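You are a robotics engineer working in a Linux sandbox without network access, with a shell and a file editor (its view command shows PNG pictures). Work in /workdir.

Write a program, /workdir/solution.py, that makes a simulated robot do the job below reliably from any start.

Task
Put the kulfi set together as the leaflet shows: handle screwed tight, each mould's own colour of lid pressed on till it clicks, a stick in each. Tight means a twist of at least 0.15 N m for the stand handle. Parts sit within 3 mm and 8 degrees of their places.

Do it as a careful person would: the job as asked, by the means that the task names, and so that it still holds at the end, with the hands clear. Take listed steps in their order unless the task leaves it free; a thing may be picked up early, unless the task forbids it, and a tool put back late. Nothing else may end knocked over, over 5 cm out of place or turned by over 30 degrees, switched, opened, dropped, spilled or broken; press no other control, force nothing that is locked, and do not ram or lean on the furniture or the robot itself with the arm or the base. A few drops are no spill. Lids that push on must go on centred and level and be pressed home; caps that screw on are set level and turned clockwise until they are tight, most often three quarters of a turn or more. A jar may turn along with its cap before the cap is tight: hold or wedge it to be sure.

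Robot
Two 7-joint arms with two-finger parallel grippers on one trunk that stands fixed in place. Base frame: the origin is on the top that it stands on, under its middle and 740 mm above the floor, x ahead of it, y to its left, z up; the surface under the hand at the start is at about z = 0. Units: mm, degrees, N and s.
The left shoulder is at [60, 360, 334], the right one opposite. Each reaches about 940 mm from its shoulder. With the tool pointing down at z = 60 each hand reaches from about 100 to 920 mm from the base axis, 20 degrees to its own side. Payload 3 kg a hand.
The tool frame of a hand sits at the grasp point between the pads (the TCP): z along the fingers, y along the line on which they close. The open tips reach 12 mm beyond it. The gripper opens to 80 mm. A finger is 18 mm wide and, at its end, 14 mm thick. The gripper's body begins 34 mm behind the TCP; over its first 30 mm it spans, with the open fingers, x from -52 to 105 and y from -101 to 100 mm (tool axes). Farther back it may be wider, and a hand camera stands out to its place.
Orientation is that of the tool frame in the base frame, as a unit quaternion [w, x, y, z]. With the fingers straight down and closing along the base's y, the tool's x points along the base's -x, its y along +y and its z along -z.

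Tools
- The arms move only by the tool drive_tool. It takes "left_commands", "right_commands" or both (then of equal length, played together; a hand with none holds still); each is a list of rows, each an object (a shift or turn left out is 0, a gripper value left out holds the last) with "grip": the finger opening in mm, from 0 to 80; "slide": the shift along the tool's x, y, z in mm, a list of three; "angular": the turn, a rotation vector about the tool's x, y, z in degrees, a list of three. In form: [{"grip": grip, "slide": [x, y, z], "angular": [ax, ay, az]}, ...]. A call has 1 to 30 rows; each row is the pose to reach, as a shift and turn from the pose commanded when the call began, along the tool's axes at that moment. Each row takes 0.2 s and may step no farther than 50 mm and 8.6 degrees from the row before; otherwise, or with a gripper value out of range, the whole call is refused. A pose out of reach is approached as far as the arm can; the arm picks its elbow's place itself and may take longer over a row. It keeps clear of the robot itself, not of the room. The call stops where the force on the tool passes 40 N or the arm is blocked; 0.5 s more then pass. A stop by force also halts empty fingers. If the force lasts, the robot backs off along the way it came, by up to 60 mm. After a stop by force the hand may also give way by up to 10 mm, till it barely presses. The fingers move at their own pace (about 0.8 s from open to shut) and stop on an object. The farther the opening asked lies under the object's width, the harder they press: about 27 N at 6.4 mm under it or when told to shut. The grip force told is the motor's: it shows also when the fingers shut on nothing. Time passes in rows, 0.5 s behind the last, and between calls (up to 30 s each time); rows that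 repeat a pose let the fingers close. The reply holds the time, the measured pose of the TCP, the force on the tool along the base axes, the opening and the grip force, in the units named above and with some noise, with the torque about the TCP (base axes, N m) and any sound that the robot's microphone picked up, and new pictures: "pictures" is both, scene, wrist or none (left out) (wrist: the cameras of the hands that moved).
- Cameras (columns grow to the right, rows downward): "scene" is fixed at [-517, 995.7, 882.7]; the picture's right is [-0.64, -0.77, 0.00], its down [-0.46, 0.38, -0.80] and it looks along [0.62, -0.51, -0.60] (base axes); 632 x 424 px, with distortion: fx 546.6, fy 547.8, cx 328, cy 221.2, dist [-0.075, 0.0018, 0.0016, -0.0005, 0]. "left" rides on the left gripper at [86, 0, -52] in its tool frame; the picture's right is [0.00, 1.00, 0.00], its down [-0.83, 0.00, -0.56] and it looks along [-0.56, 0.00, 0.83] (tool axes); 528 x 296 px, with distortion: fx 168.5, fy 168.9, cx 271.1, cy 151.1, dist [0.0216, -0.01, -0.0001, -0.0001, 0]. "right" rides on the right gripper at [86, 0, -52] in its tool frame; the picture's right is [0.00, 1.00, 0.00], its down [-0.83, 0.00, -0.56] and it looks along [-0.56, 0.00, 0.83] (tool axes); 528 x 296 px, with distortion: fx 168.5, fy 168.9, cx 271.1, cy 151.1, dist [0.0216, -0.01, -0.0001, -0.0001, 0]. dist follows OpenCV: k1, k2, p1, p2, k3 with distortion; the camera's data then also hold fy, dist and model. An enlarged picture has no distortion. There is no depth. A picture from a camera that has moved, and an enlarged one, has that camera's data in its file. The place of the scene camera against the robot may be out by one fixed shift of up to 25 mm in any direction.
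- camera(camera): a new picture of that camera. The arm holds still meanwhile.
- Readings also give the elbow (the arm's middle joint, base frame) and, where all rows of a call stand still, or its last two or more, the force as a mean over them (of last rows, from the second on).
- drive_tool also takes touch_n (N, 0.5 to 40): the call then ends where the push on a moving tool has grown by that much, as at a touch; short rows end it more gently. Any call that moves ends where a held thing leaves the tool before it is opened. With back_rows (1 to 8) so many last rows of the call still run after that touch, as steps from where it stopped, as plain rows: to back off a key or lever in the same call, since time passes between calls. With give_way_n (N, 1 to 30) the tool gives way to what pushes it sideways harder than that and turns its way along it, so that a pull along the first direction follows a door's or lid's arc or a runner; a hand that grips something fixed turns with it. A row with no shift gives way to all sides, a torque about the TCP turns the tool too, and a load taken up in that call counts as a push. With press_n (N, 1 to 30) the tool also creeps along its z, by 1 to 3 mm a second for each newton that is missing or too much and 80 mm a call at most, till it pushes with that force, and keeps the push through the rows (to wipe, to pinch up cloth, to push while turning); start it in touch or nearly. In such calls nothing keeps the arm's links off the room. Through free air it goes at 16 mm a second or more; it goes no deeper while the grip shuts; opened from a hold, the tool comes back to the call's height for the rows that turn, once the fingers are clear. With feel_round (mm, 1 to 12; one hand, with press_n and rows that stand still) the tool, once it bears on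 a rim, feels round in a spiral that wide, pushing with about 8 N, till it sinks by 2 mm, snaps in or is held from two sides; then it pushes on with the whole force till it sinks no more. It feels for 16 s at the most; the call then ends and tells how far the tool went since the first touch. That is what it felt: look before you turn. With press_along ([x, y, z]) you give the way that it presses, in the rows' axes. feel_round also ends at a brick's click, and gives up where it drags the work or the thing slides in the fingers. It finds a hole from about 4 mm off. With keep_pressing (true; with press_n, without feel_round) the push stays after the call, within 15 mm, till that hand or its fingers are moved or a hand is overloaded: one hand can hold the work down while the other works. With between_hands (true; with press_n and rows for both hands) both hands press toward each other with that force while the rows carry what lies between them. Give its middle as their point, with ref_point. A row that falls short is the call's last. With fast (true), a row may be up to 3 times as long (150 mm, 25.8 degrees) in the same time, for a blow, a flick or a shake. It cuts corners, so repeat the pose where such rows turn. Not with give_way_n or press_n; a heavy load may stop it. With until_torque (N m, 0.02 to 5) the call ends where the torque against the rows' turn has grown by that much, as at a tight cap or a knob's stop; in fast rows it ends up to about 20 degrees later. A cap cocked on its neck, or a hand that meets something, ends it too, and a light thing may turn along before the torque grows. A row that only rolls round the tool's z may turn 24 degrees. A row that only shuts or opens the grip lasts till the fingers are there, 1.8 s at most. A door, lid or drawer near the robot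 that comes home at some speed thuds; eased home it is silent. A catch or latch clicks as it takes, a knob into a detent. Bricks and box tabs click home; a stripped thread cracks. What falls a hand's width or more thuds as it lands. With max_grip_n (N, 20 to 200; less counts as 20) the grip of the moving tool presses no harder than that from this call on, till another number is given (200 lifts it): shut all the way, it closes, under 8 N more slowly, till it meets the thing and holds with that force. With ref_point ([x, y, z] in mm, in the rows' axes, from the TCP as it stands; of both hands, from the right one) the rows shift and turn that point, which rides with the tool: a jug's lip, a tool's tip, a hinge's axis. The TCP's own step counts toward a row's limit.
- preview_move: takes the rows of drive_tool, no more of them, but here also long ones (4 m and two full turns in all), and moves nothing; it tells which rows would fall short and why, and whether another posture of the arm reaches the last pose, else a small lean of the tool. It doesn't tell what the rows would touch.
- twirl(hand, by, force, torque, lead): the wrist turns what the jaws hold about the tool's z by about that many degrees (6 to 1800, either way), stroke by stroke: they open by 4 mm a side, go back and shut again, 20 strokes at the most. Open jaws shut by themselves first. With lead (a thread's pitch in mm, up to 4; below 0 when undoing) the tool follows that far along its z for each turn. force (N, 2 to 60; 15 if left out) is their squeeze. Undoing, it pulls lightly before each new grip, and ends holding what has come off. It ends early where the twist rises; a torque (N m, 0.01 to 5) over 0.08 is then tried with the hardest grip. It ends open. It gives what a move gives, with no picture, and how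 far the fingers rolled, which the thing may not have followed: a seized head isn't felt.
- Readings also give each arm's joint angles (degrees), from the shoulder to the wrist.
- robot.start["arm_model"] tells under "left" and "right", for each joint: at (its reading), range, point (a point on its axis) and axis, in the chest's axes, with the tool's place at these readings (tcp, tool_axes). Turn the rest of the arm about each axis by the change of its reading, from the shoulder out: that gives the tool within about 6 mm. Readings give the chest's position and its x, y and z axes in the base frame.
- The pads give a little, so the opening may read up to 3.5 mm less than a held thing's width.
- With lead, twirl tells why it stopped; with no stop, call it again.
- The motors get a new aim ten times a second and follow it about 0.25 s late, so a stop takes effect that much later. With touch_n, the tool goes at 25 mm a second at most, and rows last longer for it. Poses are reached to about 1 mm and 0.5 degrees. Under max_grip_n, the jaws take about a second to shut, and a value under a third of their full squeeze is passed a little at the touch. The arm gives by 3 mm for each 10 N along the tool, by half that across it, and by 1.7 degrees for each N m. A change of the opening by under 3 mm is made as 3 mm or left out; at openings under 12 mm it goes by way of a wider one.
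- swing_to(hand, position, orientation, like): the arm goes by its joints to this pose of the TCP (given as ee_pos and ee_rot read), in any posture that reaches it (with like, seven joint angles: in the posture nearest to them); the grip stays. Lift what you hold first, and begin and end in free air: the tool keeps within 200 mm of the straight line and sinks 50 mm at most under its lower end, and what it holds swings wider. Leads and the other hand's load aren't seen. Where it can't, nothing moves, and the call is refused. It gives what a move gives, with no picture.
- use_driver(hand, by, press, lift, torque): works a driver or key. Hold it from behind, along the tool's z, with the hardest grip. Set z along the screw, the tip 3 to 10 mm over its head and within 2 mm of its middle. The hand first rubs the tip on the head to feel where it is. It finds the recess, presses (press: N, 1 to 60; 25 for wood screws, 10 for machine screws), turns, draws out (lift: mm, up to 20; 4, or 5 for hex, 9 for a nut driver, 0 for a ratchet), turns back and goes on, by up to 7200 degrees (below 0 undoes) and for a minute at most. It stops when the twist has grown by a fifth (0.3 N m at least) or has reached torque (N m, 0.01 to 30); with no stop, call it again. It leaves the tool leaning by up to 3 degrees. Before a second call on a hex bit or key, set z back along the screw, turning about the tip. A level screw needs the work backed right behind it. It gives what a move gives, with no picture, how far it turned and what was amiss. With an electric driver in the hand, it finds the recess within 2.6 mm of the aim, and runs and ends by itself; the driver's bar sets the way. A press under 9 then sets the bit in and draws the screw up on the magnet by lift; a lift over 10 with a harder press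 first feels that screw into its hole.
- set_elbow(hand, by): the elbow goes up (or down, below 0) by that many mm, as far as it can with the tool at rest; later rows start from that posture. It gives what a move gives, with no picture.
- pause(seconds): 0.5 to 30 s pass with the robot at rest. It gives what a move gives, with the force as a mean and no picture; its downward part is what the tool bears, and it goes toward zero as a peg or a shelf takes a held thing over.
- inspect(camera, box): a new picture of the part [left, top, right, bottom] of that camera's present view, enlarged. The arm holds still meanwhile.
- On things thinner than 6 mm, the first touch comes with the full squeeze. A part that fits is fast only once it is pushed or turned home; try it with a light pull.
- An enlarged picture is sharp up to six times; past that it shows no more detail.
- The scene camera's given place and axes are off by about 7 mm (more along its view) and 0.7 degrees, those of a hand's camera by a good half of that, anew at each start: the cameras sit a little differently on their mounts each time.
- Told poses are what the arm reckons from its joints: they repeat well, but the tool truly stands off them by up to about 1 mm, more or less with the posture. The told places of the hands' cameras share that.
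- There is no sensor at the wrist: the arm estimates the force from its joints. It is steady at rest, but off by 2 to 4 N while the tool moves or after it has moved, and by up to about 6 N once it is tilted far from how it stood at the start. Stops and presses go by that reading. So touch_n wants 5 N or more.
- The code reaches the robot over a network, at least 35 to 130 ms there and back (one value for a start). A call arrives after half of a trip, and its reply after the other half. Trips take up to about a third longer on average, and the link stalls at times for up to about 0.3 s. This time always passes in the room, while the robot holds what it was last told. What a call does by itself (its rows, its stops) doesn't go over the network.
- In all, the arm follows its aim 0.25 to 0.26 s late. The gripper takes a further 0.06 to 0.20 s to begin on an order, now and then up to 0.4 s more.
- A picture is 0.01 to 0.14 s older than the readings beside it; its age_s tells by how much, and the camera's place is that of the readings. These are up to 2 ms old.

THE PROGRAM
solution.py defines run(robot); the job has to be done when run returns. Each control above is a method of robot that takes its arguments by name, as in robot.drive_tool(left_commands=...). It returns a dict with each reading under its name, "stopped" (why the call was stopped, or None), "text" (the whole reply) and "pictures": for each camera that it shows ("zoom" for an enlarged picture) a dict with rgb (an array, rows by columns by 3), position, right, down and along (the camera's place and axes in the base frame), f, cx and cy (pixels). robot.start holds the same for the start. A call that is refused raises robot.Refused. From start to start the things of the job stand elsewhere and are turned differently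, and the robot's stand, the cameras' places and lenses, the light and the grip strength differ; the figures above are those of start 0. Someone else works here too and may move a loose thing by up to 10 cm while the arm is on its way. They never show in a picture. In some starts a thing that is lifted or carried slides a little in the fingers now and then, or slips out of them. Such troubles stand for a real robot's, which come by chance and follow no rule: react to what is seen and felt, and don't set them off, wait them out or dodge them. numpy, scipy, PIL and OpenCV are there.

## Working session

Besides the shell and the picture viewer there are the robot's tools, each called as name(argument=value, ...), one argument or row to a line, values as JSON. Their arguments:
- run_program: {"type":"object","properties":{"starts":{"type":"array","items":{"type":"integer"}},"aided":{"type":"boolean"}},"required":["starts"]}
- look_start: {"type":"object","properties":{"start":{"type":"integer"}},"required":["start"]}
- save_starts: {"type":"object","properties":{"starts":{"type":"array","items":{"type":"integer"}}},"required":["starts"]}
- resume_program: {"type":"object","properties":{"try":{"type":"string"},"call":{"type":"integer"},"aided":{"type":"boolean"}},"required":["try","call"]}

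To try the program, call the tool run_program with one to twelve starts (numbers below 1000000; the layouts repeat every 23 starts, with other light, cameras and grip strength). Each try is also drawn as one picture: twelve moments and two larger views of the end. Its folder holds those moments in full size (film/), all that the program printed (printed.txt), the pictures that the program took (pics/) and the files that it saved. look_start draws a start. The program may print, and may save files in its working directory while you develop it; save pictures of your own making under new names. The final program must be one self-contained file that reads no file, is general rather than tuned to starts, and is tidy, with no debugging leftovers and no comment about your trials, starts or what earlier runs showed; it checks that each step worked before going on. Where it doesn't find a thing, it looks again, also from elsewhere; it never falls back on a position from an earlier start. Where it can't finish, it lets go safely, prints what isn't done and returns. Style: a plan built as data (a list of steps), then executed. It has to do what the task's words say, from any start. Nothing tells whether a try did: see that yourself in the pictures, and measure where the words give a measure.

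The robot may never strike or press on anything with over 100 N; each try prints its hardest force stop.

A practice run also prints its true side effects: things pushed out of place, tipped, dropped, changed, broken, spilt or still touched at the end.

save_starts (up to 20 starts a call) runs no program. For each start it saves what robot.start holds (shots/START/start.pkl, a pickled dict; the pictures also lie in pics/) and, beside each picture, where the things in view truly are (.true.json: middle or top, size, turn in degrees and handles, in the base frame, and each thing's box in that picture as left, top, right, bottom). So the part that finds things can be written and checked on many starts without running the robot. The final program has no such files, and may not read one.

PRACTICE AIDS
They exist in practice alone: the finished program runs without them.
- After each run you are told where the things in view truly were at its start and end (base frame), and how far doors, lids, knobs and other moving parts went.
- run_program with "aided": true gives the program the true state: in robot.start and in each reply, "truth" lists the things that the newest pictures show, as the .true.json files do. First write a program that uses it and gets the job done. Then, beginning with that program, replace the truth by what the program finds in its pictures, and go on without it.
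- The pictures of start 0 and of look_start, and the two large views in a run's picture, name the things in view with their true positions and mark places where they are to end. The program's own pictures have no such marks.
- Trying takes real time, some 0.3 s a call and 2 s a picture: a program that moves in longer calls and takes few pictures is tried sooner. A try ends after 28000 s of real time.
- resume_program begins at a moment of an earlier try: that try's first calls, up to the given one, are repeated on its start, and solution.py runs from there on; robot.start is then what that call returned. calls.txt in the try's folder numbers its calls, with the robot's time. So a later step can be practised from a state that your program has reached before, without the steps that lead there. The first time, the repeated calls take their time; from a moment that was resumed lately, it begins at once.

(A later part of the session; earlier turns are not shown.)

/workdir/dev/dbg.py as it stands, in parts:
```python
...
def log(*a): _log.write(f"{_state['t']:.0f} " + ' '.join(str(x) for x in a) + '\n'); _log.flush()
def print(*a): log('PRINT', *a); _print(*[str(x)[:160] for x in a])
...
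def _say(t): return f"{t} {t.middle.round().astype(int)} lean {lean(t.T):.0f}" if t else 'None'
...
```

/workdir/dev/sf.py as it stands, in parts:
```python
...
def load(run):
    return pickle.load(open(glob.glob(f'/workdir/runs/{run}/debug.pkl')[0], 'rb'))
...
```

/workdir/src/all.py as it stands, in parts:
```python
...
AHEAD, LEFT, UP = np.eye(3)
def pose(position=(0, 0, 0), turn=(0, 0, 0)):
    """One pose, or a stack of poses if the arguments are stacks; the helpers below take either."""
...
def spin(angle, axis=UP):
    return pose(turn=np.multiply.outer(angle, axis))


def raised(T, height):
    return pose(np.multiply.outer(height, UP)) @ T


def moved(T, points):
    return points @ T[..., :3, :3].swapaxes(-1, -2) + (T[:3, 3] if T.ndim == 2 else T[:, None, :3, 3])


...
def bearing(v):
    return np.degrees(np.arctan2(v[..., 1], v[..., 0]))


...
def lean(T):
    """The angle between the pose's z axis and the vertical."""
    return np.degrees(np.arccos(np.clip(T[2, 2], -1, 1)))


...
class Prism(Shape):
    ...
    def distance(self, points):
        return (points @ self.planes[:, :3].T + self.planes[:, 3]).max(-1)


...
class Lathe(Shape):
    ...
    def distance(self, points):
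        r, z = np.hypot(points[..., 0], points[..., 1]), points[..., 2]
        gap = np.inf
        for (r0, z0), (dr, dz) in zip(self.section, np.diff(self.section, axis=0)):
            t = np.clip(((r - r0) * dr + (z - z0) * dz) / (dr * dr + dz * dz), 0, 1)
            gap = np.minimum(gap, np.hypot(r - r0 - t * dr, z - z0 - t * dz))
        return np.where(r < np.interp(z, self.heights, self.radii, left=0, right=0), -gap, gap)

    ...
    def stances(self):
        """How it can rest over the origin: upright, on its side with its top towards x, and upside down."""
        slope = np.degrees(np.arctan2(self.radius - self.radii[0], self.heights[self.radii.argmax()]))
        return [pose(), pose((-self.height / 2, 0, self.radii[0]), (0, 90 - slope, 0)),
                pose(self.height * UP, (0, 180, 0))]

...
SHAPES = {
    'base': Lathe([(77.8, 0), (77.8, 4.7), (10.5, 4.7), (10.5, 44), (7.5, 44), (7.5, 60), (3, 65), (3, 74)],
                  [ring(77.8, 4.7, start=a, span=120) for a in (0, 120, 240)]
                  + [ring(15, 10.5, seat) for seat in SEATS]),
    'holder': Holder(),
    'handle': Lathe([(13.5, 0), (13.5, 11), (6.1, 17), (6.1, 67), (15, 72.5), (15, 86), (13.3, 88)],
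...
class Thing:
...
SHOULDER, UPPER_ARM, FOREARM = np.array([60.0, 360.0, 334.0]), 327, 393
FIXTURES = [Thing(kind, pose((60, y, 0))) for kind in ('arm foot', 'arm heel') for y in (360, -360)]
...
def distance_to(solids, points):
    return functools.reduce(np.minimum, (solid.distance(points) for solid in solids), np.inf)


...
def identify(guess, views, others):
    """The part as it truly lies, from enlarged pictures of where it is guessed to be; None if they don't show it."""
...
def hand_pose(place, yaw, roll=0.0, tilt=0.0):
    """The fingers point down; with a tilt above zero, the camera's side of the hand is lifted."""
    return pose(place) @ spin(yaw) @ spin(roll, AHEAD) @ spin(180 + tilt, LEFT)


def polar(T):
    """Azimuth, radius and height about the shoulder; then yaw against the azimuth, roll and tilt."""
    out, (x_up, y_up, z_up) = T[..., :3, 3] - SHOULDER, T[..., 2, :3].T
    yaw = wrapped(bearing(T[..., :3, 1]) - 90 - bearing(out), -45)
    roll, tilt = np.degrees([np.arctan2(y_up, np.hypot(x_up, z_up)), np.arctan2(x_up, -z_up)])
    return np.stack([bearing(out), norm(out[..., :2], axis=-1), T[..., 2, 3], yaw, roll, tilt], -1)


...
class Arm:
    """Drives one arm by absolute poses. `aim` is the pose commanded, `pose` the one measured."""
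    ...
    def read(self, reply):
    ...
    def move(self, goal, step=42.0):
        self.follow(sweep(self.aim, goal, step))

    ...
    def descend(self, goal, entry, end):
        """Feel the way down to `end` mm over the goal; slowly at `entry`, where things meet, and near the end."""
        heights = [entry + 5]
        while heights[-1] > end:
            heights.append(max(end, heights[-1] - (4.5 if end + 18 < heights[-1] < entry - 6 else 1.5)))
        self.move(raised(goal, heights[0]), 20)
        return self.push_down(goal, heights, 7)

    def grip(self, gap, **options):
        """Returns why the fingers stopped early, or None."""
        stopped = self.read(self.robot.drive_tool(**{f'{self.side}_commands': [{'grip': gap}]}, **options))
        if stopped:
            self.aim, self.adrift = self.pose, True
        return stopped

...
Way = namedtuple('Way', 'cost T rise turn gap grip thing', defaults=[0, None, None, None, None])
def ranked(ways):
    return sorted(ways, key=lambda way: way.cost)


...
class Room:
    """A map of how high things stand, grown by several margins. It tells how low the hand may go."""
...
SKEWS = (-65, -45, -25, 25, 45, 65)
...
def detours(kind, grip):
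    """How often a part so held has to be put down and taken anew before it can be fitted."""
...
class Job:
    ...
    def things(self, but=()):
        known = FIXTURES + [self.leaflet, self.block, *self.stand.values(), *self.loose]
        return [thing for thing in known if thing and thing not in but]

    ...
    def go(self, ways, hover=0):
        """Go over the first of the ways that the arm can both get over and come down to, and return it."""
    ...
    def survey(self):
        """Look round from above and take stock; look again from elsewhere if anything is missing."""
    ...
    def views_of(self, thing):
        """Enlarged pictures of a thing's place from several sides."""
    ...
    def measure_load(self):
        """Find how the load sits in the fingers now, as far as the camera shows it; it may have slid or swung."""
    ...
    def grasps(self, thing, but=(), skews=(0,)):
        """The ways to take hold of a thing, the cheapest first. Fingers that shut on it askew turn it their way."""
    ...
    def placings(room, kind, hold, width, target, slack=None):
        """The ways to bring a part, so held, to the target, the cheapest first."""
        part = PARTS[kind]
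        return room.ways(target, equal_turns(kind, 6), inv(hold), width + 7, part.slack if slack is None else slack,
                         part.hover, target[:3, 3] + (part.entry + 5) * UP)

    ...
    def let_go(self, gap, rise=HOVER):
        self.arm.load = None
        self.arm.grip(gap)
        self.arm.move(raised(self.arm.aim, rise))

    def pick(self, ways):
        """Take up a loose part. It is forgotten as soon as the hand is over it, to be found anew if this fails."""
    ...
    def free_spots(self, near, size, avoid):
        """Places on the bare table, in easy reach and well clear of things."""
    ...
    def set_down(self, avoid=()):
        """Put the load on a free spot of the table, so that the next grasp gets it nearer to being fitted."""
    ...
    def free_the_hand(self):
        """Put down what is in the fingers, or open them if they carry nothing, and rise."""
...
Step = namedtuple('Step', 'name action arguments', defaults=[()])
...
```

```bash
cd /workdir && dev/lg 042_start18 1144 1200; echo ...; dev/lg 042_start18 1245 1295; echo ...; dev/lg 042_start18 1336 1386; echo ...; dev/lg 042_start18 1432 1490
```

```text
1144 go [-31 311 149 -151 0 0] cost 4.8 e658
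1144 fit116 #732 green lid q=0.43 d=[-0.2 0 -1.2] [5.9 -7.6 0 ] 
1144 fit117 #732 green lid q=0.33 d=[-0.6 -1.7 3.9] [5.3 -1.6 0 ] 
1144 fit118 #732 green lid q=0.52 d=[-0.1 -0.3 1.8] [-7.7 -10.5 0 ] 
1144 fit119 #732 green lid q=0.41 d=[-0.1 0.3 -3.8] [6 -7.5 0 ] 
1144 fit120 #732 green lid q=0.29 d=[1.4 -0.3 3.6] [0.6 8.2 0 ] 
1144 fit121 #732 green lid q=0.46 d=[0 -0.3 -0.9] [-2.7 -1.7 0 ] 
1144 fit122 #732 green lid q=0.48 d=[0 0 0.1] [0 -0.5 0 ] 
1144 identify4 green lid [312 200 16] lean 16 4 views -> green lid [312 199 10] lean 180
1158 go [16 385 159 0 0 0] cost 5.1 e658
1158 fit123 #736 holder q=0.71 d=[0.3 -0.1 0.1] [0 0 -0.1] 
1158 STEP #736 press a green lid on mould 5 cpu 125
1167 go [-33 299 21 -91 0 -36] cost 66.5 rise 0.3 e638
1168 fit124 #741 green lid q=0.41 d=[-0.4 -1.2 -0.5] [0 0 0.] 
1173 descend -0.9
1175 take_hold green lid [312 198 9] lean 180 gap 43.2 moves 2
1177 fit125 #747 green lid q=0.67 d=[0.9 0.2 -1.6] [-0.8 -0.5 0 ] 
1185 go [-31 449 21 -29 0 54] cost 6.0 rise 2.6 e376
1190 descend 2.6
1192 set_down green lid [438 135 22] lean 90
1198 go [-30 434 22 -30 0 -36] cost 52.5 e496
1198 fit126 #758 green lid q=0.11 d=[-9.8 10.7 -0.1] [0 0 -3.6] 
1198 PRINT press a green lid on mould 5: the green lid is not where it was
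...
1245 go [-27 423 149 -127 0 0] cost 1.5 e652
1245 fit127 #793 green lid q=0.46 d=[0 0.1 -0.5] [0.4 -7.4 0 ] 
1245 fit128 #793 green lid q=0.57 d=[0.2 1 -0.8] [-10.1 -9 0 ] 
1245 fit129 #793 green lid q=0.29 d=[-0.7 -0.5 3.9] [8.5 -6.8 0 ] 
1245 fit130 #793 green lid q=0.24 d=[0.4 -0.5 -3.6] [-10.2 2.6 0 ] 
1245 fit131 #793 green lid q=0.25 d=[-1.7 0.7 3.7] [0.7 -6.9 0 ] 
1245 fit132 #793 green lid q=0.25 d=[0.4 0.3 -3.7] [-2.9 -5.6 0 ] 
1245 fit133 #793 green lid q=0.23 d=[-1.6 -1.4 4.1] [6.6 -0.2 0 ] 
1245 fit134 #793 green lid q=0.27 d=[1.3 1.9 -3.4] [10 -5.5 0 ] 
1245 fit135 #793 green lid q=0.19 d=[0.9 1 3.3] [-6 3.7 0 ] 
1245 fit136 #793 green lid q=0.52 d=[0 0 -0.] [-0.2 -0.1 0 ] 
1245 fit137 #793 green lid q=0.53 d=[0 0 0.1] [0 -0.2 0 ] 
1245 identify5 green lid [423 160 16] lean 10 4 views -> green lid [423 160 10] lean 180
1245 think 7s before preview_move
1258 go [16 385 159 0 0 0] cost 5.1 e651
1258 fit138 #796 holder q=0.67 d=[-0.2 0.2 0.2] [0 0 0.1] 
1258 STEP #796 press a green lid on mould 5 cpu 140
1265 go [-29 414 21 -85 0 -36] cost 66.4 rise 0.3 e613
1266 fit139 #800 green lid q=0.30 d=[-0.3 -0.3 0 ] [0 0 -0.] 
1272 descend -1.8
1274 take_hold green lid [422 160 10] lean 180 gap 44.2 moves 2
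1275 fit140 #806 green lid q=0.69 d=[0.1 0.2 -0.7] [-0.4 -0.5 0 ] 
1281 go [-29 448 22 -29 0 55] cost 5.5 rise 1.6 e515
1286 descend 1.4
1288 set_down green lid [447 153 22] lean 90
1293 go [-28 432 22 -30 0 -36] cost 52.5 e621
1293 fit141 #816 green lid q=0.11 d=[-9.7 12.1 0 ] [0 0 1.9] 
1293 PRINT press a green lid on mould 5: the green lid is not where it was
...
1336 go [-23 408 144 -127 0 0] cost 1.5 e653
1336 fit142 #850 green lid q=0.46 d=[0.9 -0.7 1 ] [4.1 7.3 0 ] 
1336 fit143 #850 green lid q=0.48 d=[-0.8 0.2 0.6] [-8.1 -9.2 0 ] 
1336 fit144 #850 green lid q=0.45 d=[0.1 -0.7 4.8] [9.1 -10.6 0 ] 
1336 fit145 #850 green lid q=0.48 d=[-0.1 0.1 -0.1] [-0.8 -0.3 0 ] 
1336 fit146 #850 green lid q=0.47 d=[0.1 0 -0.1] [1.1 -1.2 0 ] 
1336 identify6 green lid [422 191 11] lean 170 4 views -> green lid [421 190 10] lean 180
1347 go [16 385 159 0 0 0] cost 5.1 e658
1347 fit147 #853 holder q=0.69 d=[-0.2 0.1 -0.2] [0 0 0.] 
1347 STEP #853 press a green lid on mould 5 cpu 152
1354 go [-25 399 21 -85 0 -36] cost 66.4 rise 0.3 e617
1355 fit148 #857 green lid q=0.46 d=[-0.3 -0.3 0.2] [0 0 0.] 
1360 descend -1.0
1362 take_hold green lid [421 190 10] lean 180 gap 43.9 moves 2
1364 fit149 #863 green lid q=0.71 d=[0 0.1 -0.6] [-0.2 -0.4 0 ] 
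1371 go [-28 444 22 -29 0 54] cost 5.7 rise 1.8 e521
1376 descend 1.4
1378 set_down green lid [447 162 22] lean 90
1384 go [-27 428 22 -30 0 -36] cost 52.5 e577
1384 fit150 #874 green lid q=0.10 d=[10.9 11.5 0 ] [0 0 1.1] 
1384 PRINT press a green lid on mould 5: the green lid is not where it was
...
1432 go [-22 460 155 -126 0 0] cost 1.5 e644
1432 fit151 #909 green lid q=0.56 d=[-0.2 -1 0.2] [1.2 -3.4 0 ] 
1432 fit152 #909 green lid q=0.41 d=[-0.3 -0.1 -0.2] [-2.3 0.3 0 ] 
1432 fit153 #909 green lid q=0.28 d=[0.5 -0.4 4.5] [6.2 4.4 0 ] 
1432 fit154 #909 green lid q=0.57 d=[0 -0.1 0.1] [0.2 0.1 0 ] 
1432 fit155 #909 green lid q=0.41 d=[0.1 -0.1 -0.1] [-0.1 -0.1 0 ] 
1432 identify7 green lid [474 179 22] lean 94 4 views -> green lid [474 180 22] lean 90
1444 go [16 385 159 0 0 0] cost 5.1 e658
1444 fit156 #912 holder q=0.68 d=[0.2 0 0.1] [0 0 -0.1] 
1444 STEP #912 press a green lid on mould 5 cpu 165
1449 go [-23 445 22 -34 0 -36] cost 52.5 e619
1450 fit157 #916 green lid q=0.71 d=[0.4 -0.9 0.6] [0 0 -0.2] 
1457 descend -1.0
1459 take_hold green lid [474 179 22] lean 90 gap 43.2 moves 1
1461 fit158 #922 green lid q=0.72 d=[-0.2 0.5 0.7] [0 0 -0.] 
1468 go [-28 439 16 -12 0 54] cost 7.6 rise 6.8 e514
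1472 descend 7.1
1474 set_down green lid [447 153 10] lean 0
1478 go [-28 439 25 -12 0 0] cost 8.6 e627
1479 fit159 #933 green lid q=0.70 d=[-0.3 0.1 -0.2] [0 0 -0.] 
1484 #935 stop row 12: z 25.1 F [0.8, -0.4, 1.7] gap 25.2
1484 descend 0.3
1486 take_hold green lid [447 153 9] lean 0 gap 12.6 moves 0
```

```bash
cd /workdir && grep -n "check_stock\|take_stock" runs/042_start18/log.txt | cut -c1-200; cat > dev/sc_edge.py <<'EOF'
RESUME = ('042_start18', STOCK, 'press a green lid on mould 5')
exec_resume = True
EOF
cat > /tmp/edge_tail.py <<'EOF'
_resume = SCENARIO
def SCENARIO(plan):
    def trial(job):
        arm = job.arm; mode = dict(extra=0); descend = Arm.descend
        def new_descend(self, goal, entry, end):
            return descend(self, goal, entry, end - mode['extra'] if self.load and end > 0 else end)
        Arm.descend = new_descend
        def find(near):
            for attempt in range(3):
                job.loose = [t for t in job.loose if (t.kind, t.colour) != ('lid', 'green')]
                if attempt: job.survey(); found = [t for t in job.loose if (t.kind, t.colour) == ('lid', 'green')]
                else:
                    guess = Thing('lid', near, 'green'); found = [t for t in [identify(guess, job.views_of(guess), job.things())] if t]; job.loose += found
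                if found: return found[0]
        lid = find(pose((312, 199, 0)))
        for k in range(ROUNDS):
            try:
                if lean(lid.T) < 135:
                    ways = [w for w in job.grasps(lid) if detours('lid', w.grip) == (3 if lean(lid.T) > 45 else 1) and (lean(lid.T) > 45 or polar(w.T)[5] < -30)]
                    job.pick(ways); job.measure_load(); stance = lid.shape.stances[2 if lean(lid.T) > 45 else 1]
                    spot = next(job.free_spots(lid.middle, 22, ()))
                    way = job.go(ranked(w for a in range(0, 360, 30) for w in job.placings(Room(job.things()), 'lid', arm.hold, arm.width, spot @ spin(a) @ stance, 8)[:2]), 30)
                    mode['extra'] = 3; arm.descend(way.T, 18, way.rise or -10); lid.T = way.T @ arm.hold; job.let_go(56); lid = find(lid.T); log('RESET', _say(lid))
                    if lean(lid.T) < 135: continue
                mode['extra'] = EXTRA[k % len(EXTRA)]
                job.pick(ranked(w._replace(cost=w.cost + 20 * detours('lid', w.grip)) for w in job.grasps(lid))); job.set_down()
                before = Thing('lid', lid.T); lid = find(lid.T)
                log('RESULT extra', mode['extra'], 'meant', round(lean(before.T)), 'got', round(lean(lid.T)), 'moved', moved(inv(before.T), lid.middle).round() - (0, 0, 10))
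            except Trouble as e:
                log('TROUBLE', e); job.free_the_hand(); lid = find(lid.T)
    return [_resume(plan)[0], Step('trial', trial)]
EOF
```

```text
9:25   take_stock 0 missing {} l-(724,324) bw(153,9) bw(255,330) mp(276,504) my(321,687) ly(399,-39) hw(468,423) lp(270,-75) mp(249,597) my(171,687) lg(330,45) lp(270,147) hb(183,579) ly(237,72) lg(36
22:51   take_stock 1 missing {} l-(727,321) bw(150,6) bw(258,327) lp(267,-81) ly(399,-45) mp(279,504) hw(471,420) my(327,687) lp(270,144) lg(330,39) lg(372,189) ly(237,69) my(174,687) hb(186,579) mp(2
45:116   check_stock 2 missing {('holder', 'white'): 1} l-(727,321) bw(150,6) bw(276,318) lp(267,-81) ly(399,-45) mp(279,504) my(327,687) lp(270,144) lg(330,39) lg(372,189) ly(237,69) my(174,687) hb(1
232:683   check_stock 3 missing {('lid', 'pink'): 1} l-(727,321) bw(150,6) bw(435,468) ly(399,-45) lp(270,144) lg(330,39) lg(372,189) ly(237,69)
279:800   check_stock 4 missing {('lid', 'green'): 1} l-(727,321) bw(150,6) bw(435,468) ly(399,-45) lp(270,144) lg(372,189) ly(237,69)
324:915   check_stock 5 missing {('lid', 'yellow'): 1} l-(727,321) bw(150,6) bw(434,468) lp(270,144) lg(372,189) ly(237,69)
375:1040   check_stock 6 missing {} l-(727,321) bw(150,6) bw(435,468) lg(372,189) ly(237,69) lp(366,45)
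405:1125   check_stock 7 missing {('lid', 'green'): 1} l-(727,321) bw(150,6) bw(435,468) ly(237,69)
438:1227   check_stock 8 missing {('lid', 'green'): 1} l-(727,321) bw(150,6) bw(435,468) ly(237,69)
476:1318   check_stock 9 missing {('lid', 'green'): 1} l-(727,321) bw(150,6) bw(435,468) ly(237,69)
507:1414   check_stock 10 missing {('lid', 'green'): 1} l-(727,321) bw(150,6) bw(435,468) ly(237,69)
558:1560   check_stock 11 missing {('lid', 'yellow'): 1} l-(727,321) bw(150,6) bw(435,468)
```

```bash
cd /workdir && (echo "RESUME = ('042_start18', 7, 'press a green lid on mould 5'); ROUNDS = 14; EXTRA = (3, 0)"; cat dev/sc_resume.py /tmp/edge_tail.py) > dev/sc_edge.py && dev/build 99 dev/sc_edge.py
```

```text
1854 src/all.py
```

resume_program(
  try="042_start18",
  call=736,
)

```text
start 18: the program ran to its end; ended at 1496 s after 228 calls; force stops 0; side effects: none; picture: runs/043_start18/film.png
truly, at the start (base frame, mm): kulfi stand base middle [259.0, 328.0, 37.0], turned -99.0 degrees; mould holder middle [471.0, 421.0, 11.0], turned -81.0 degrees; kulfi mould middle [278.0, 504.0, 43.0], turned -97.0 degrees; bamboo stick middle [135.0, 89.0, 67.0], turned -79.0 degrees; kulfi mould middle [388.0, 578.0, 43.0], turned -119.0 degrees; bamboo stick middle [141.0, 55.0, 67.0], turned -79.0 degrees; kulfi mould middle [176.0, 687.0, 43.0], turned -67.0 degrees; bamboo stick middle [148.0, 22.0, 67.0], turned -79.0 degrees; kulfi mould middle [255.0, 597.0, 43.0], turned -89.0 degrees; bamboo stick middle [154.0, -12.0, 67.0], turned -79.0 degrees; kulfi mould middle [139.0, 765.0, 43.0], turned -97.0 degrees; bamboo stick middle [160.0, -45.0, 67.0], turned -79.0 degrees; kulfi mould middle [327.0, 688.0, 43.0], turned -60.0 degrees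; bamboo stick middle [167.0, -78.0, 67.0], turned -79.0 degrees; stand handle middle [188.0, 578.0, 44.0], turned -68.0 degrees; mould lid middle [271.0, 145.0, 10.0], turned -104.0 degrees
truly, at the end (base frame, mm): kulfi stand base middle [435.0, 467.0, 37.0], turned -99.0 degrees; mould holder middle [435.0, 468.0, 55.0], turned -99.0 degrees; kulfi mould middle [444.0, 522.0, 49.0], turned -14.0 degrees; bamboo stick middle [135.0, 89.0, 67.0], turned -79.0 degrees; kulfi mould middle [391.0, 503.0, 49.0], turned -73.0 degrees; bamboo stick middle [141.0, 55.0, 67.0], turned -79.0 degrees; kulfi mould middle [487.0, 487.0, 49.0], turned -67.0 degrees; bamboo stick middle [148.0, 22.0, 67.0], turned -79.0 degrees; kulfi mould middle [425.0, 413.0, 49.0], turned -176.0 degrees; bamboo stick middle [154.0, -12.0, 67.0], turned -79.0 degrees; kulfi mould middle [477.0, 431.0, 49.0], turned -164.0 degrees; bamboo stick middle [160.0, -45.0, 67.0], turned -79.0 degrees; kulfi mould middle [381.0, 448.0, 49.0], turned -79.0 degrees; bamboo stick middle [167.0, -78.0, 67.0], turned -79.0 degrees; stand handle middle [435.0, 467.0, 110.0], turned -70.0 degrees; mould lid middle [444.0, 522.0, 91.0], turned 49.0 degrees
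The kulfi set is put together.
```

```bash
cd /workdir && dev/build final && grep -E "RESULT|RESET|TROUBLE|PRINT|set_down|descend|Error|Traceback" runs/043_start18/log.txt | cut -c1-170; tail -5 runs/043_start18/log.txt | cut -c1-200
```

```text
1854 src/all.py
1190   descend -1.4
1207   descend -0.0
1210   set_down green lid [438 135  22] lean 90
1224 RESULT extra 3 meant 90 got 90 moved [ 0. -0.  0.]
1224 TROUBLE there is no way there
1245 TROUBLE there is no way there
1266 TROUBLE there is no way there
1287 TROUBLE there is no way there
1308 TROUBLE there is no way there
1328 TROUBLE there is no way there
1349 TROUBLE there is no way there
1370 TROUBLE there is no way there
1391 TROUBLE there is no way there
1412 TROUBLE there is no way there
1433 TROUBLE there is no way there
1454 TROUBLE there is no way there
1475 TROUBLE there is no way there
1496 PRINT The kulfi set is put together.
1496   fit78 #228 green lid q=0.37 d=[ 1.2 -0.8  4.6] [4.8 4.3 0. ] 
1496   fit79 #228 green lid q=0.58 d=[-0.  0.  0.] [0. 0. 0.] 
1496   fit80 #228 green lid q=0.40 d=[ 0. -0.  0.] [0.1 0.  0. ] 
1496   identify14 green lid [438 135  22] lean 90 4 views -> green lid [437 135  22] lean 90
1496 PRINT The kulfi set is put together.
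```

```bash
cd /workdir && python3 - <<'EOF'
p='/tmp/edge_tail.py'; s=open(p).read()
s=s.replace("ways = [w for w in job.grasps(lid) if detours('lid', w.grip) == (3 if lean(lid.T) > 45 else 1) and (lean(lid.T) > 45 or polar(w.T)[5] < -30)]",
"ways = [w for w in job.grasps(lid) if polar(w.T)[5] < -30 and w.grip.width > 40 and (lean(lid.T) < 45 or w.T[:3, 2] @ lid.T[:3, 2] > 0)]; log('ways', len(ways), [detours('lid', w.grip) for w in ways[:5]])")
s=s.replace("log('TROUBLE', e); job.free_the_hand(); lid = find(lid.T)","log('TROUBLE', e); job.free_the_hand(); lid = find(lid.T); mode['bad'] = mode.get('bad', 0) + 1\n                if mode['bad'] > 2: return")
open(p,'w').write(s)
EOF
python3 - <<'EOF'
import sys,pickle; sys.path.insert(0,'/workdir/src')
from all import *
job=Job.__new__(Job); job.leaflet=job.block=None; job.stand={}; job.loose=[]
lid=Thing('lid',pose((438,135,0))@spin(120)@SHAPES['lid'].stances[1],'green')
for w in job.grasps(lid):
    if polar(w.T)[5]<-30: print(polar(w.T).round(),w.grip.width,round(w.T[:3,2]@lid.T[:3,2],2),detours('lid',w.grip),round(w.cost,1))
EOF
```

```text
[ -30.  448.   38. -120.   -0.  -36.] 13 0.0 2 7.0
[-30. 433.  22. -30.   0. -36.] 43.8 -0.59 1 12.4
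[-32. 437.  38.  62.   0. -36.] 13 0.0 2 15.8
[-30. 433.  22. -30. -12. -36.] 43.8 -0.59 1 18.1
[-30. 433.  22. -30.  12. -36.] 43.8 -0.59 1 18.1
```

```bash
cd /workdir && python3 - <<'EOF'
p='/tmp/edge_tail.py'; s=open(p).read()
a=s.index("                if lean(lid.T) < 135:\n"); b=s.index("                mode['extra'] = EXTRA")
s=s[:a]+'''                if lean(lid.T) < 45: log('UPRIGHT'); return
                if lean(lid.T) < 135:
                    axis = lid.T[:3, 2]; start = hand_pose(lid.middle * (1, 1, 0) - 28 * axis + 47 * UP, bearing(lid.middle - SHOULDER))
                    job.go([Way(0, start)], 60); arm.grip(0); arm.move(start, 20); arm.move(pose(20 * axis) @ start, 5); arm.move(raised(arm.aim, 60))
                    lid = find(pose(15 * axis) @ lid.T); log('RESET', _say(lid))
                    if lean(lid.T) < 135: continue
'''+s[b:]
open(p,'w').write(s)
EOF
(echo "RESUME = ('042_start18', 7, 'press a green lid on mould 5'); ROUNDS = 10; EXTRA = (3, 3, 0)"; cat dev/sc_resume.py /tmp/edge_tail.py) > dev/sc_edge.py && dev/build 99 dev/sc_edge.py
```

```text
1854 src/all.py
```

resume_program(
  try="042_start18",
  call=736,
)

```text
start 18: the program ran to its end; ended at 1941 s after 500 calls; force stops 0; side effects: none; picture: runs/044_start18/film.png
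truly, at the start (base frame, mm): kulfi stand base middle [259.0, 328.0, 37.0], turned -99.0 degrees; mould holder middle [471.0, 421.0, 11.0], turned -81.0 degrees; kulfi mould middle [278.0, 504.0, 43.0], turned -97.0 degrees; bamboo stick middle [135.0, 89.0, 67.0], turned -79.0 degrees; kulfi mould middle [388.0, 578.0, 43.0], turned -119.0 degrees; bamboo stick middle [141.0, 55.0, 67.0], turned -79.0 degrees; kulfi mould middle [176.0, 687.0, 43.0], turned -67.0 degrees; bamboo stick middle [148.0, 22.0, 67.0], turned -79.0 degrees; kulfi mould middle [255.0, 597.0, 43.0], turned -89.0 degrees; bamboo stick middle [154.0, -12.0, 67.0], turned -79.0 degrees; kulfi mould middle [139.0, 765.0, 43.0], turned -97.0 degrees; bamboo stick middle [160.0, -45.0, 67.0], turned -79.0 degrees; kulfi mould middle [327.0, 688.0, 43.0], turned -60.0 degrees; bamboo stick middle [167.0, -78.0, 67.0], turned -79.0 degrees; stand handle middle [188.0, 578.0, 44.0], turned -68.0 degrees; mould lid middle [271.0, 145.0, 10.0], turned -104.0 degrees
truly, at the end (base frame, mm): kulfi stand base middle [435.0, 467.0, 37.0], turned -99.0 degrees; mould holder middle [435.0, 468.0, 55.0], turned -99.0 degrees; kulfi mould middle [444.0, 522.0, 49.0], turned -14.0 degrees; bamboo stick middle [135.0, 89.0, 67.0], turned -79.0 degrees; kulfi mould middle [391.0, 503.0, 49.0], turned -73.0 degrees; bamboo stick middle [141.0, 55.0, 67.0], turned -79.0 degrees; kulfi mould middle [487.0, 487.0, 49.0], turned -67.0 degrees; bamboo stick middle [148.0, 22.0, 67.0], turned -79.0 degrees; kulfi mould middle [425.0, 413.0, 49.0], turned -176.0 degrees; bamboo stick middle [154.0, -12.0, 67.0], turned -79.0 degrees; kulfi mould middle [477.0, 431.0, 49.0], turned -164.0 degrees; bamboo stick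 middle [160.0, -45.0, 67.0], turned -79.0 degrees; kulfi mould middle [381.0, 448.0, 49.0], turned -79.0 degrees; bamboo stick middle [167.0, -78.0, 67.0], turned -79.0 degrees; stand handle middle [435.0, 467.0, 110.0], turned -70.0 degrees; mould lid middle [444.0, 522.0, 91.0], turned 49.0 degrees
The kulfi set is put together.
```

```bash
cd /workdir && dev/build final; grep -E "RESULT|RESET|TROUBLE|PRINT|UPRIGHT|set_down|descend|Error|Traceback" runs/044_start18/log.txt | cut -c1-170
```

```text
1854 src/all.py
1190   descend -1.7
1207   descend -0.2
1209   set_down green lid [438 135  22] lean 90
1224 RESULT extra 3 meant 90 got 90 moved [ 0. -1.  0.]
1254 RESET green lid [425 159  10] lean 180
1269   descend -2.1
1285   descend -0.0
1287   set_down green lid [447 153  22] lean 90
1302 RESULT extra 3 meant 90 got 90 moved [0. 1. 0.]
1332 RESET green lid [432 176  10] lean 180
1346   descend -2.2
1361   descend 2.3
1364   set_down green lid [447 153  22] lean 90
1378 RESULT extra 0 meant 90 got 90 moved [0. 0. 0.]
1409 RESET green lid [432 177  10] lean 180
1424   descend -1.4
1439   descend -0.0
1441   set_down green lid [447 153  22] lean 90
1456 RESULT extra 3 meant 90 got 90 moved [0. 1. 0.]
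1485 RESET green lid [431 176  10] lean 180
1499   descend -1.3
1514   descend 0.1
1517   set_down green lid [447 153  22] lean 90
1532 RESULT extra 3 meant 90 got 90 moved [  0. -16.   0.]
1562 RESET green lid [420 168  10] lean 180
1578   descend -1.2
1592   descend 1.9
1595   set_down green lid [447 153  22] lean 90
1613 RESULT extra 0 meant 90 got 90 moved [ 0. -2.  0.]
1643 RESET green lid [432 176  10] lean 180
1660   descend -2.3
1675   descend 0.1
1677   set_down green lid [447 153  22] lean 90
1695 RESULT extra 3 meant 90 got 90 moved [ 0. 25.  0.]
1728 RESET green lid [450 188  10] lean 180
1743   descend -1.7
1758   descend -0.2
1760   set_down green lid [447 162  22] lean 90
1778 RESULT extra 3 meant 90 got 90 moved [ 0. -0.  0.]
1808 RESET green lid [432 186  10] lean 180
1827   descend -2.1
1841   descend 2.0
1843   set_down green lid [447 162  22] lean 90
1860 RESULT extra 0 meant 90 got 90 moved [ 0.  7. -1.]
1891 RESET green lid [441 190  10] lean 180
1905   descend -1.8
1920   descend 0.2
1922   set_down green lid [447 171  22] lean 90
1941 RESULT extra 3 meant 90 got 90 moved [ 0.  7. -1.]
1941 PRINT The kulfi set is put together.
```

```bash
cd /workdir && python3 - <<'EOF'
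p='src/d_job.py'; s=open(p).read()
assert s.count("arm.descend(way.T, 18, way.rise or -10)")==1
s=s.replace("arm.descend(way.T, 18, way.rise or -10)","arm.descend(way.T, 18, way.rise - 3 if way.rise else -10)")
open(p,'w').write(s)
EOF
dev/build final && diff old/final1/solution.py solution.py | grep -c '^[<>]'; awk 'length>120' solution.py | wc -l; grep -nE "open\(|pickle|import |truth|debug|TODO|/workdir" solution.py; python3 -m pyflakes solution.py 2>&1 | head; time TAIL=3 dev/mockall 5 4 11
```

```text
1854 src/all.py
34
0
7:import contextlib
8:import functools
9:import itertools
10:from collections import Counter, namedtuple
12:import cv2
13:import numpy as np
14:from numpy.linalg import inv, norm
15:from scipy.ndimage import gaussian_filter1d
16:from scipy.optimize import least_squares
17:from scipy.spatial import ConvexHull
18:from scipy.spatial.transform import Rotation
python3.13: No module named pyflakes
4 t=1686 cpu=60 worst 4.6 at calibrate the camera rows 5382 stand [450. 588.   0.] {'slips': 10, 'set': 8, 'room': 2, 'slide': 3, 'fail': 0, 'bent': np.int64(5)} {}
FAIL 11 5 put a stick in lid 6 | the stick cannot be taken | stick [319. 203.   3.] stance 1 head -114 r=303 near [('base', 4), ('mould', 17)]
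11 t=1782 cpu=69 worst 4.5 at calibrate the camera rows 5624 stand [426. 234.   0.] {'slips': 11, 'set': 9, 'room': 5, 'slide': 3, 'fail': 1, 'bent': np.int64(3)} {}
real	1m52.146s
user	3m23.819s
sys	0m2.263s
```

```bash
cd /workdir && cat > dev/f1.py <<'EOF'
import sys,pickle; sys.path.insert(0,sys.argv[2] if len(sys.argv)>2 else '/workdir/src')
from all import *
np.set_printoptions(precision=0,suppress=True,linewidth=200)
st=pickle.load(open(sys.argv[1],'rb'))
job=Job.__new__(Job); job.leaflet,job.block,job.stand,job.loose=st[:4]
t=[t for t in job.loose if t.stray][-1]; print(t,t.middle,round(t.heading),'stand',job.stand['base'].place,'block',job.block.place,round(job.block.heading),[(str(x),x.middle) for x in job.loose])
print('ends',t.place,t.top,'to block',job.block.distance(t.skin).min().round(),'to fixtures',distance_to(FIXTURES,t.skin).min().round())
for name,but in (('all',[]),('no stand',list(job.stand.values())),('no stand, block',[job.block,*job.stand.values()])):
    for skews in ((0,),SKEWS):
        W=job.grasps(t,but,skews); print(name,len(skews),len(W),[(polar(w.T),round(w.cost,1),detours('stick',w.grip)) for w in W[:3]])
EOF
python3 dev/f1.py /tmp/fail_11_5_1.pkl; echo OLD; python3 dev/f1.py /tmp/fail_11_5_1.pkl /workdir/old/final1; F=/tmp/fail_11_5_1.pkl timeout 300 python3 dev/mock.py 11 2>&1 | tail -40 | cut -c1-170
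```

```text
stick [ 59. 111.   3.] 48 stand [426. 234.   0.] block [ 42. 177.   0.] 33 [('stick', array([ 59., 111.,   3.]))]
ends [18. 64.  3.] [101. 157.   3.] to block 21.0 to fixtures 15.0
all 1 0 []
all 6 0 []
no stand 1 0 []
no stand 6 0 []
no stand, block 1 0 []
no stand, block 6 8 [(array([-83., 220.,   3.,  -4.,   0.,  27.]), np.float64(17.3), 1), (array([-83., 220.,   3.,  66.,  -0.,  45.]), np.float64(17.7), 0), (array([-83., 220.,   3.,  86.,  -0.,  45.]), np.float64(18.2), 0)]
OLD
stick [ 59. 111.   3.] 48 stand [426. 234.   0.] block [ 42. 177.   0.] 33 [('stick', array([ 59., 111.,   3.]))]
ends [18. 64.  3.] [101. 157.   3.] to block 21.0 to fixtures 15.0
all 1 0 []
all 6 0 []
no stand 1 0 []
no stand 6 0 []
no stand, block 1 0 []
no stand, block 6 8 [(array([-83., 220.,   3.,  -4.,   0.,  27.]), np.float64(17.3), 1), (array([-83., 220.,   3.,  66.,  -0.,  45.]), np.float64(17.7), 0), (array([-83., 220.,   3.,  86.,  -0.,  45.]), np.float64(18.2), 0)]
  make room stick
Traceback (most recent call last):
  File "/workdir/src/all.py", line 1514, in fetch
    way = self.pick(ranked(ways))
  File "/workdir/src/all.py", line 1427, in pick
    way = self.take_hold(ways, measure)
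  File "/workdir/src/all.py", line 1393, in take_hold
    arm, way = self.arm, self.go(ways, HOVER)
                         ~~~~~~~^^^^^^^^^^^^^
  File "/workdir/dev/mock.py", line 83, in g
    try: w=go(self,ways,hover); S['carry']=False
           ~~^^^^^^^^^^^^^^^^^
  File "/workdir/src/all.py", line 1157, in go
    raise NoWay('there is no way there')
all.NoWay: there is no way there

During handling of the above exception, another exception occurred:

Traceback (most recent call last):
  File "/workdir/dev/mock.py", line 136, in <module>
    print([(str(t),t.middle,round(lean(t.T))) for t in job.loose if t.stray]); step.action(job,*step.arguments); sys.exit()
                                                                               ~~~~~~~~~~~^^^^^^^^^^^^^^^^^^^^^
  File "/workdir/src/all.py", line 1758, in put_stick
    _, target = self.put_on('stick', 'wood', self.stand['lid', seat], STICK_IN_LID, ())
                ~~~~~~~~~~~^^^^^^^^^^^^^^^^^^^^^^^^^^^^^^^^^^^^^^^^^^^^^^^^^^^^^^^^^^^^
  File "/workdir/src/all.py", line 1741, in put_on
    return self.bring(kind, colour, target, supports, measure), target()
           ~~~~~~~~~~^^^^^^^^^^^^^^^^^^^^^^^^^^^^^^^^^^^^^^^^^
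  File "/workdir/src/all.py", line 1543, in bring
    self.fetch(kind, colour, target, supports)
    ~~~~~~~~~~^^^^^^^^^^^^^^^^^^^^^^^^^^^^^^^^
  File "/workdir/src/all.py", line 1516, in fetch
    self.make_room(parts[-1])
    ~~~~~~~~~~~~~~^^^^^^^^^^^
  File "/workdir/dev/mock.py", line 123, in make_room
    mr(s,th)
    ~~^^^^^^
  File "/workdir/src/all.py", line 1495, in make_room
    raise Trouble(f'the {thing} cannot be taken')
all.Trouble: the stick cannot be taken
```

```bash
cd /workdir && dev/build final && md5sum solution.py src/all.py && mkdir -p old/final2 && cp solution.py src/*.py old/final2/
```

```text
1854 src/all.py
16c9befac9f3a9651de1df75782c2b81  solution.py
16c9befac9f3a9651de1df75782c2b81  src/all.py
```

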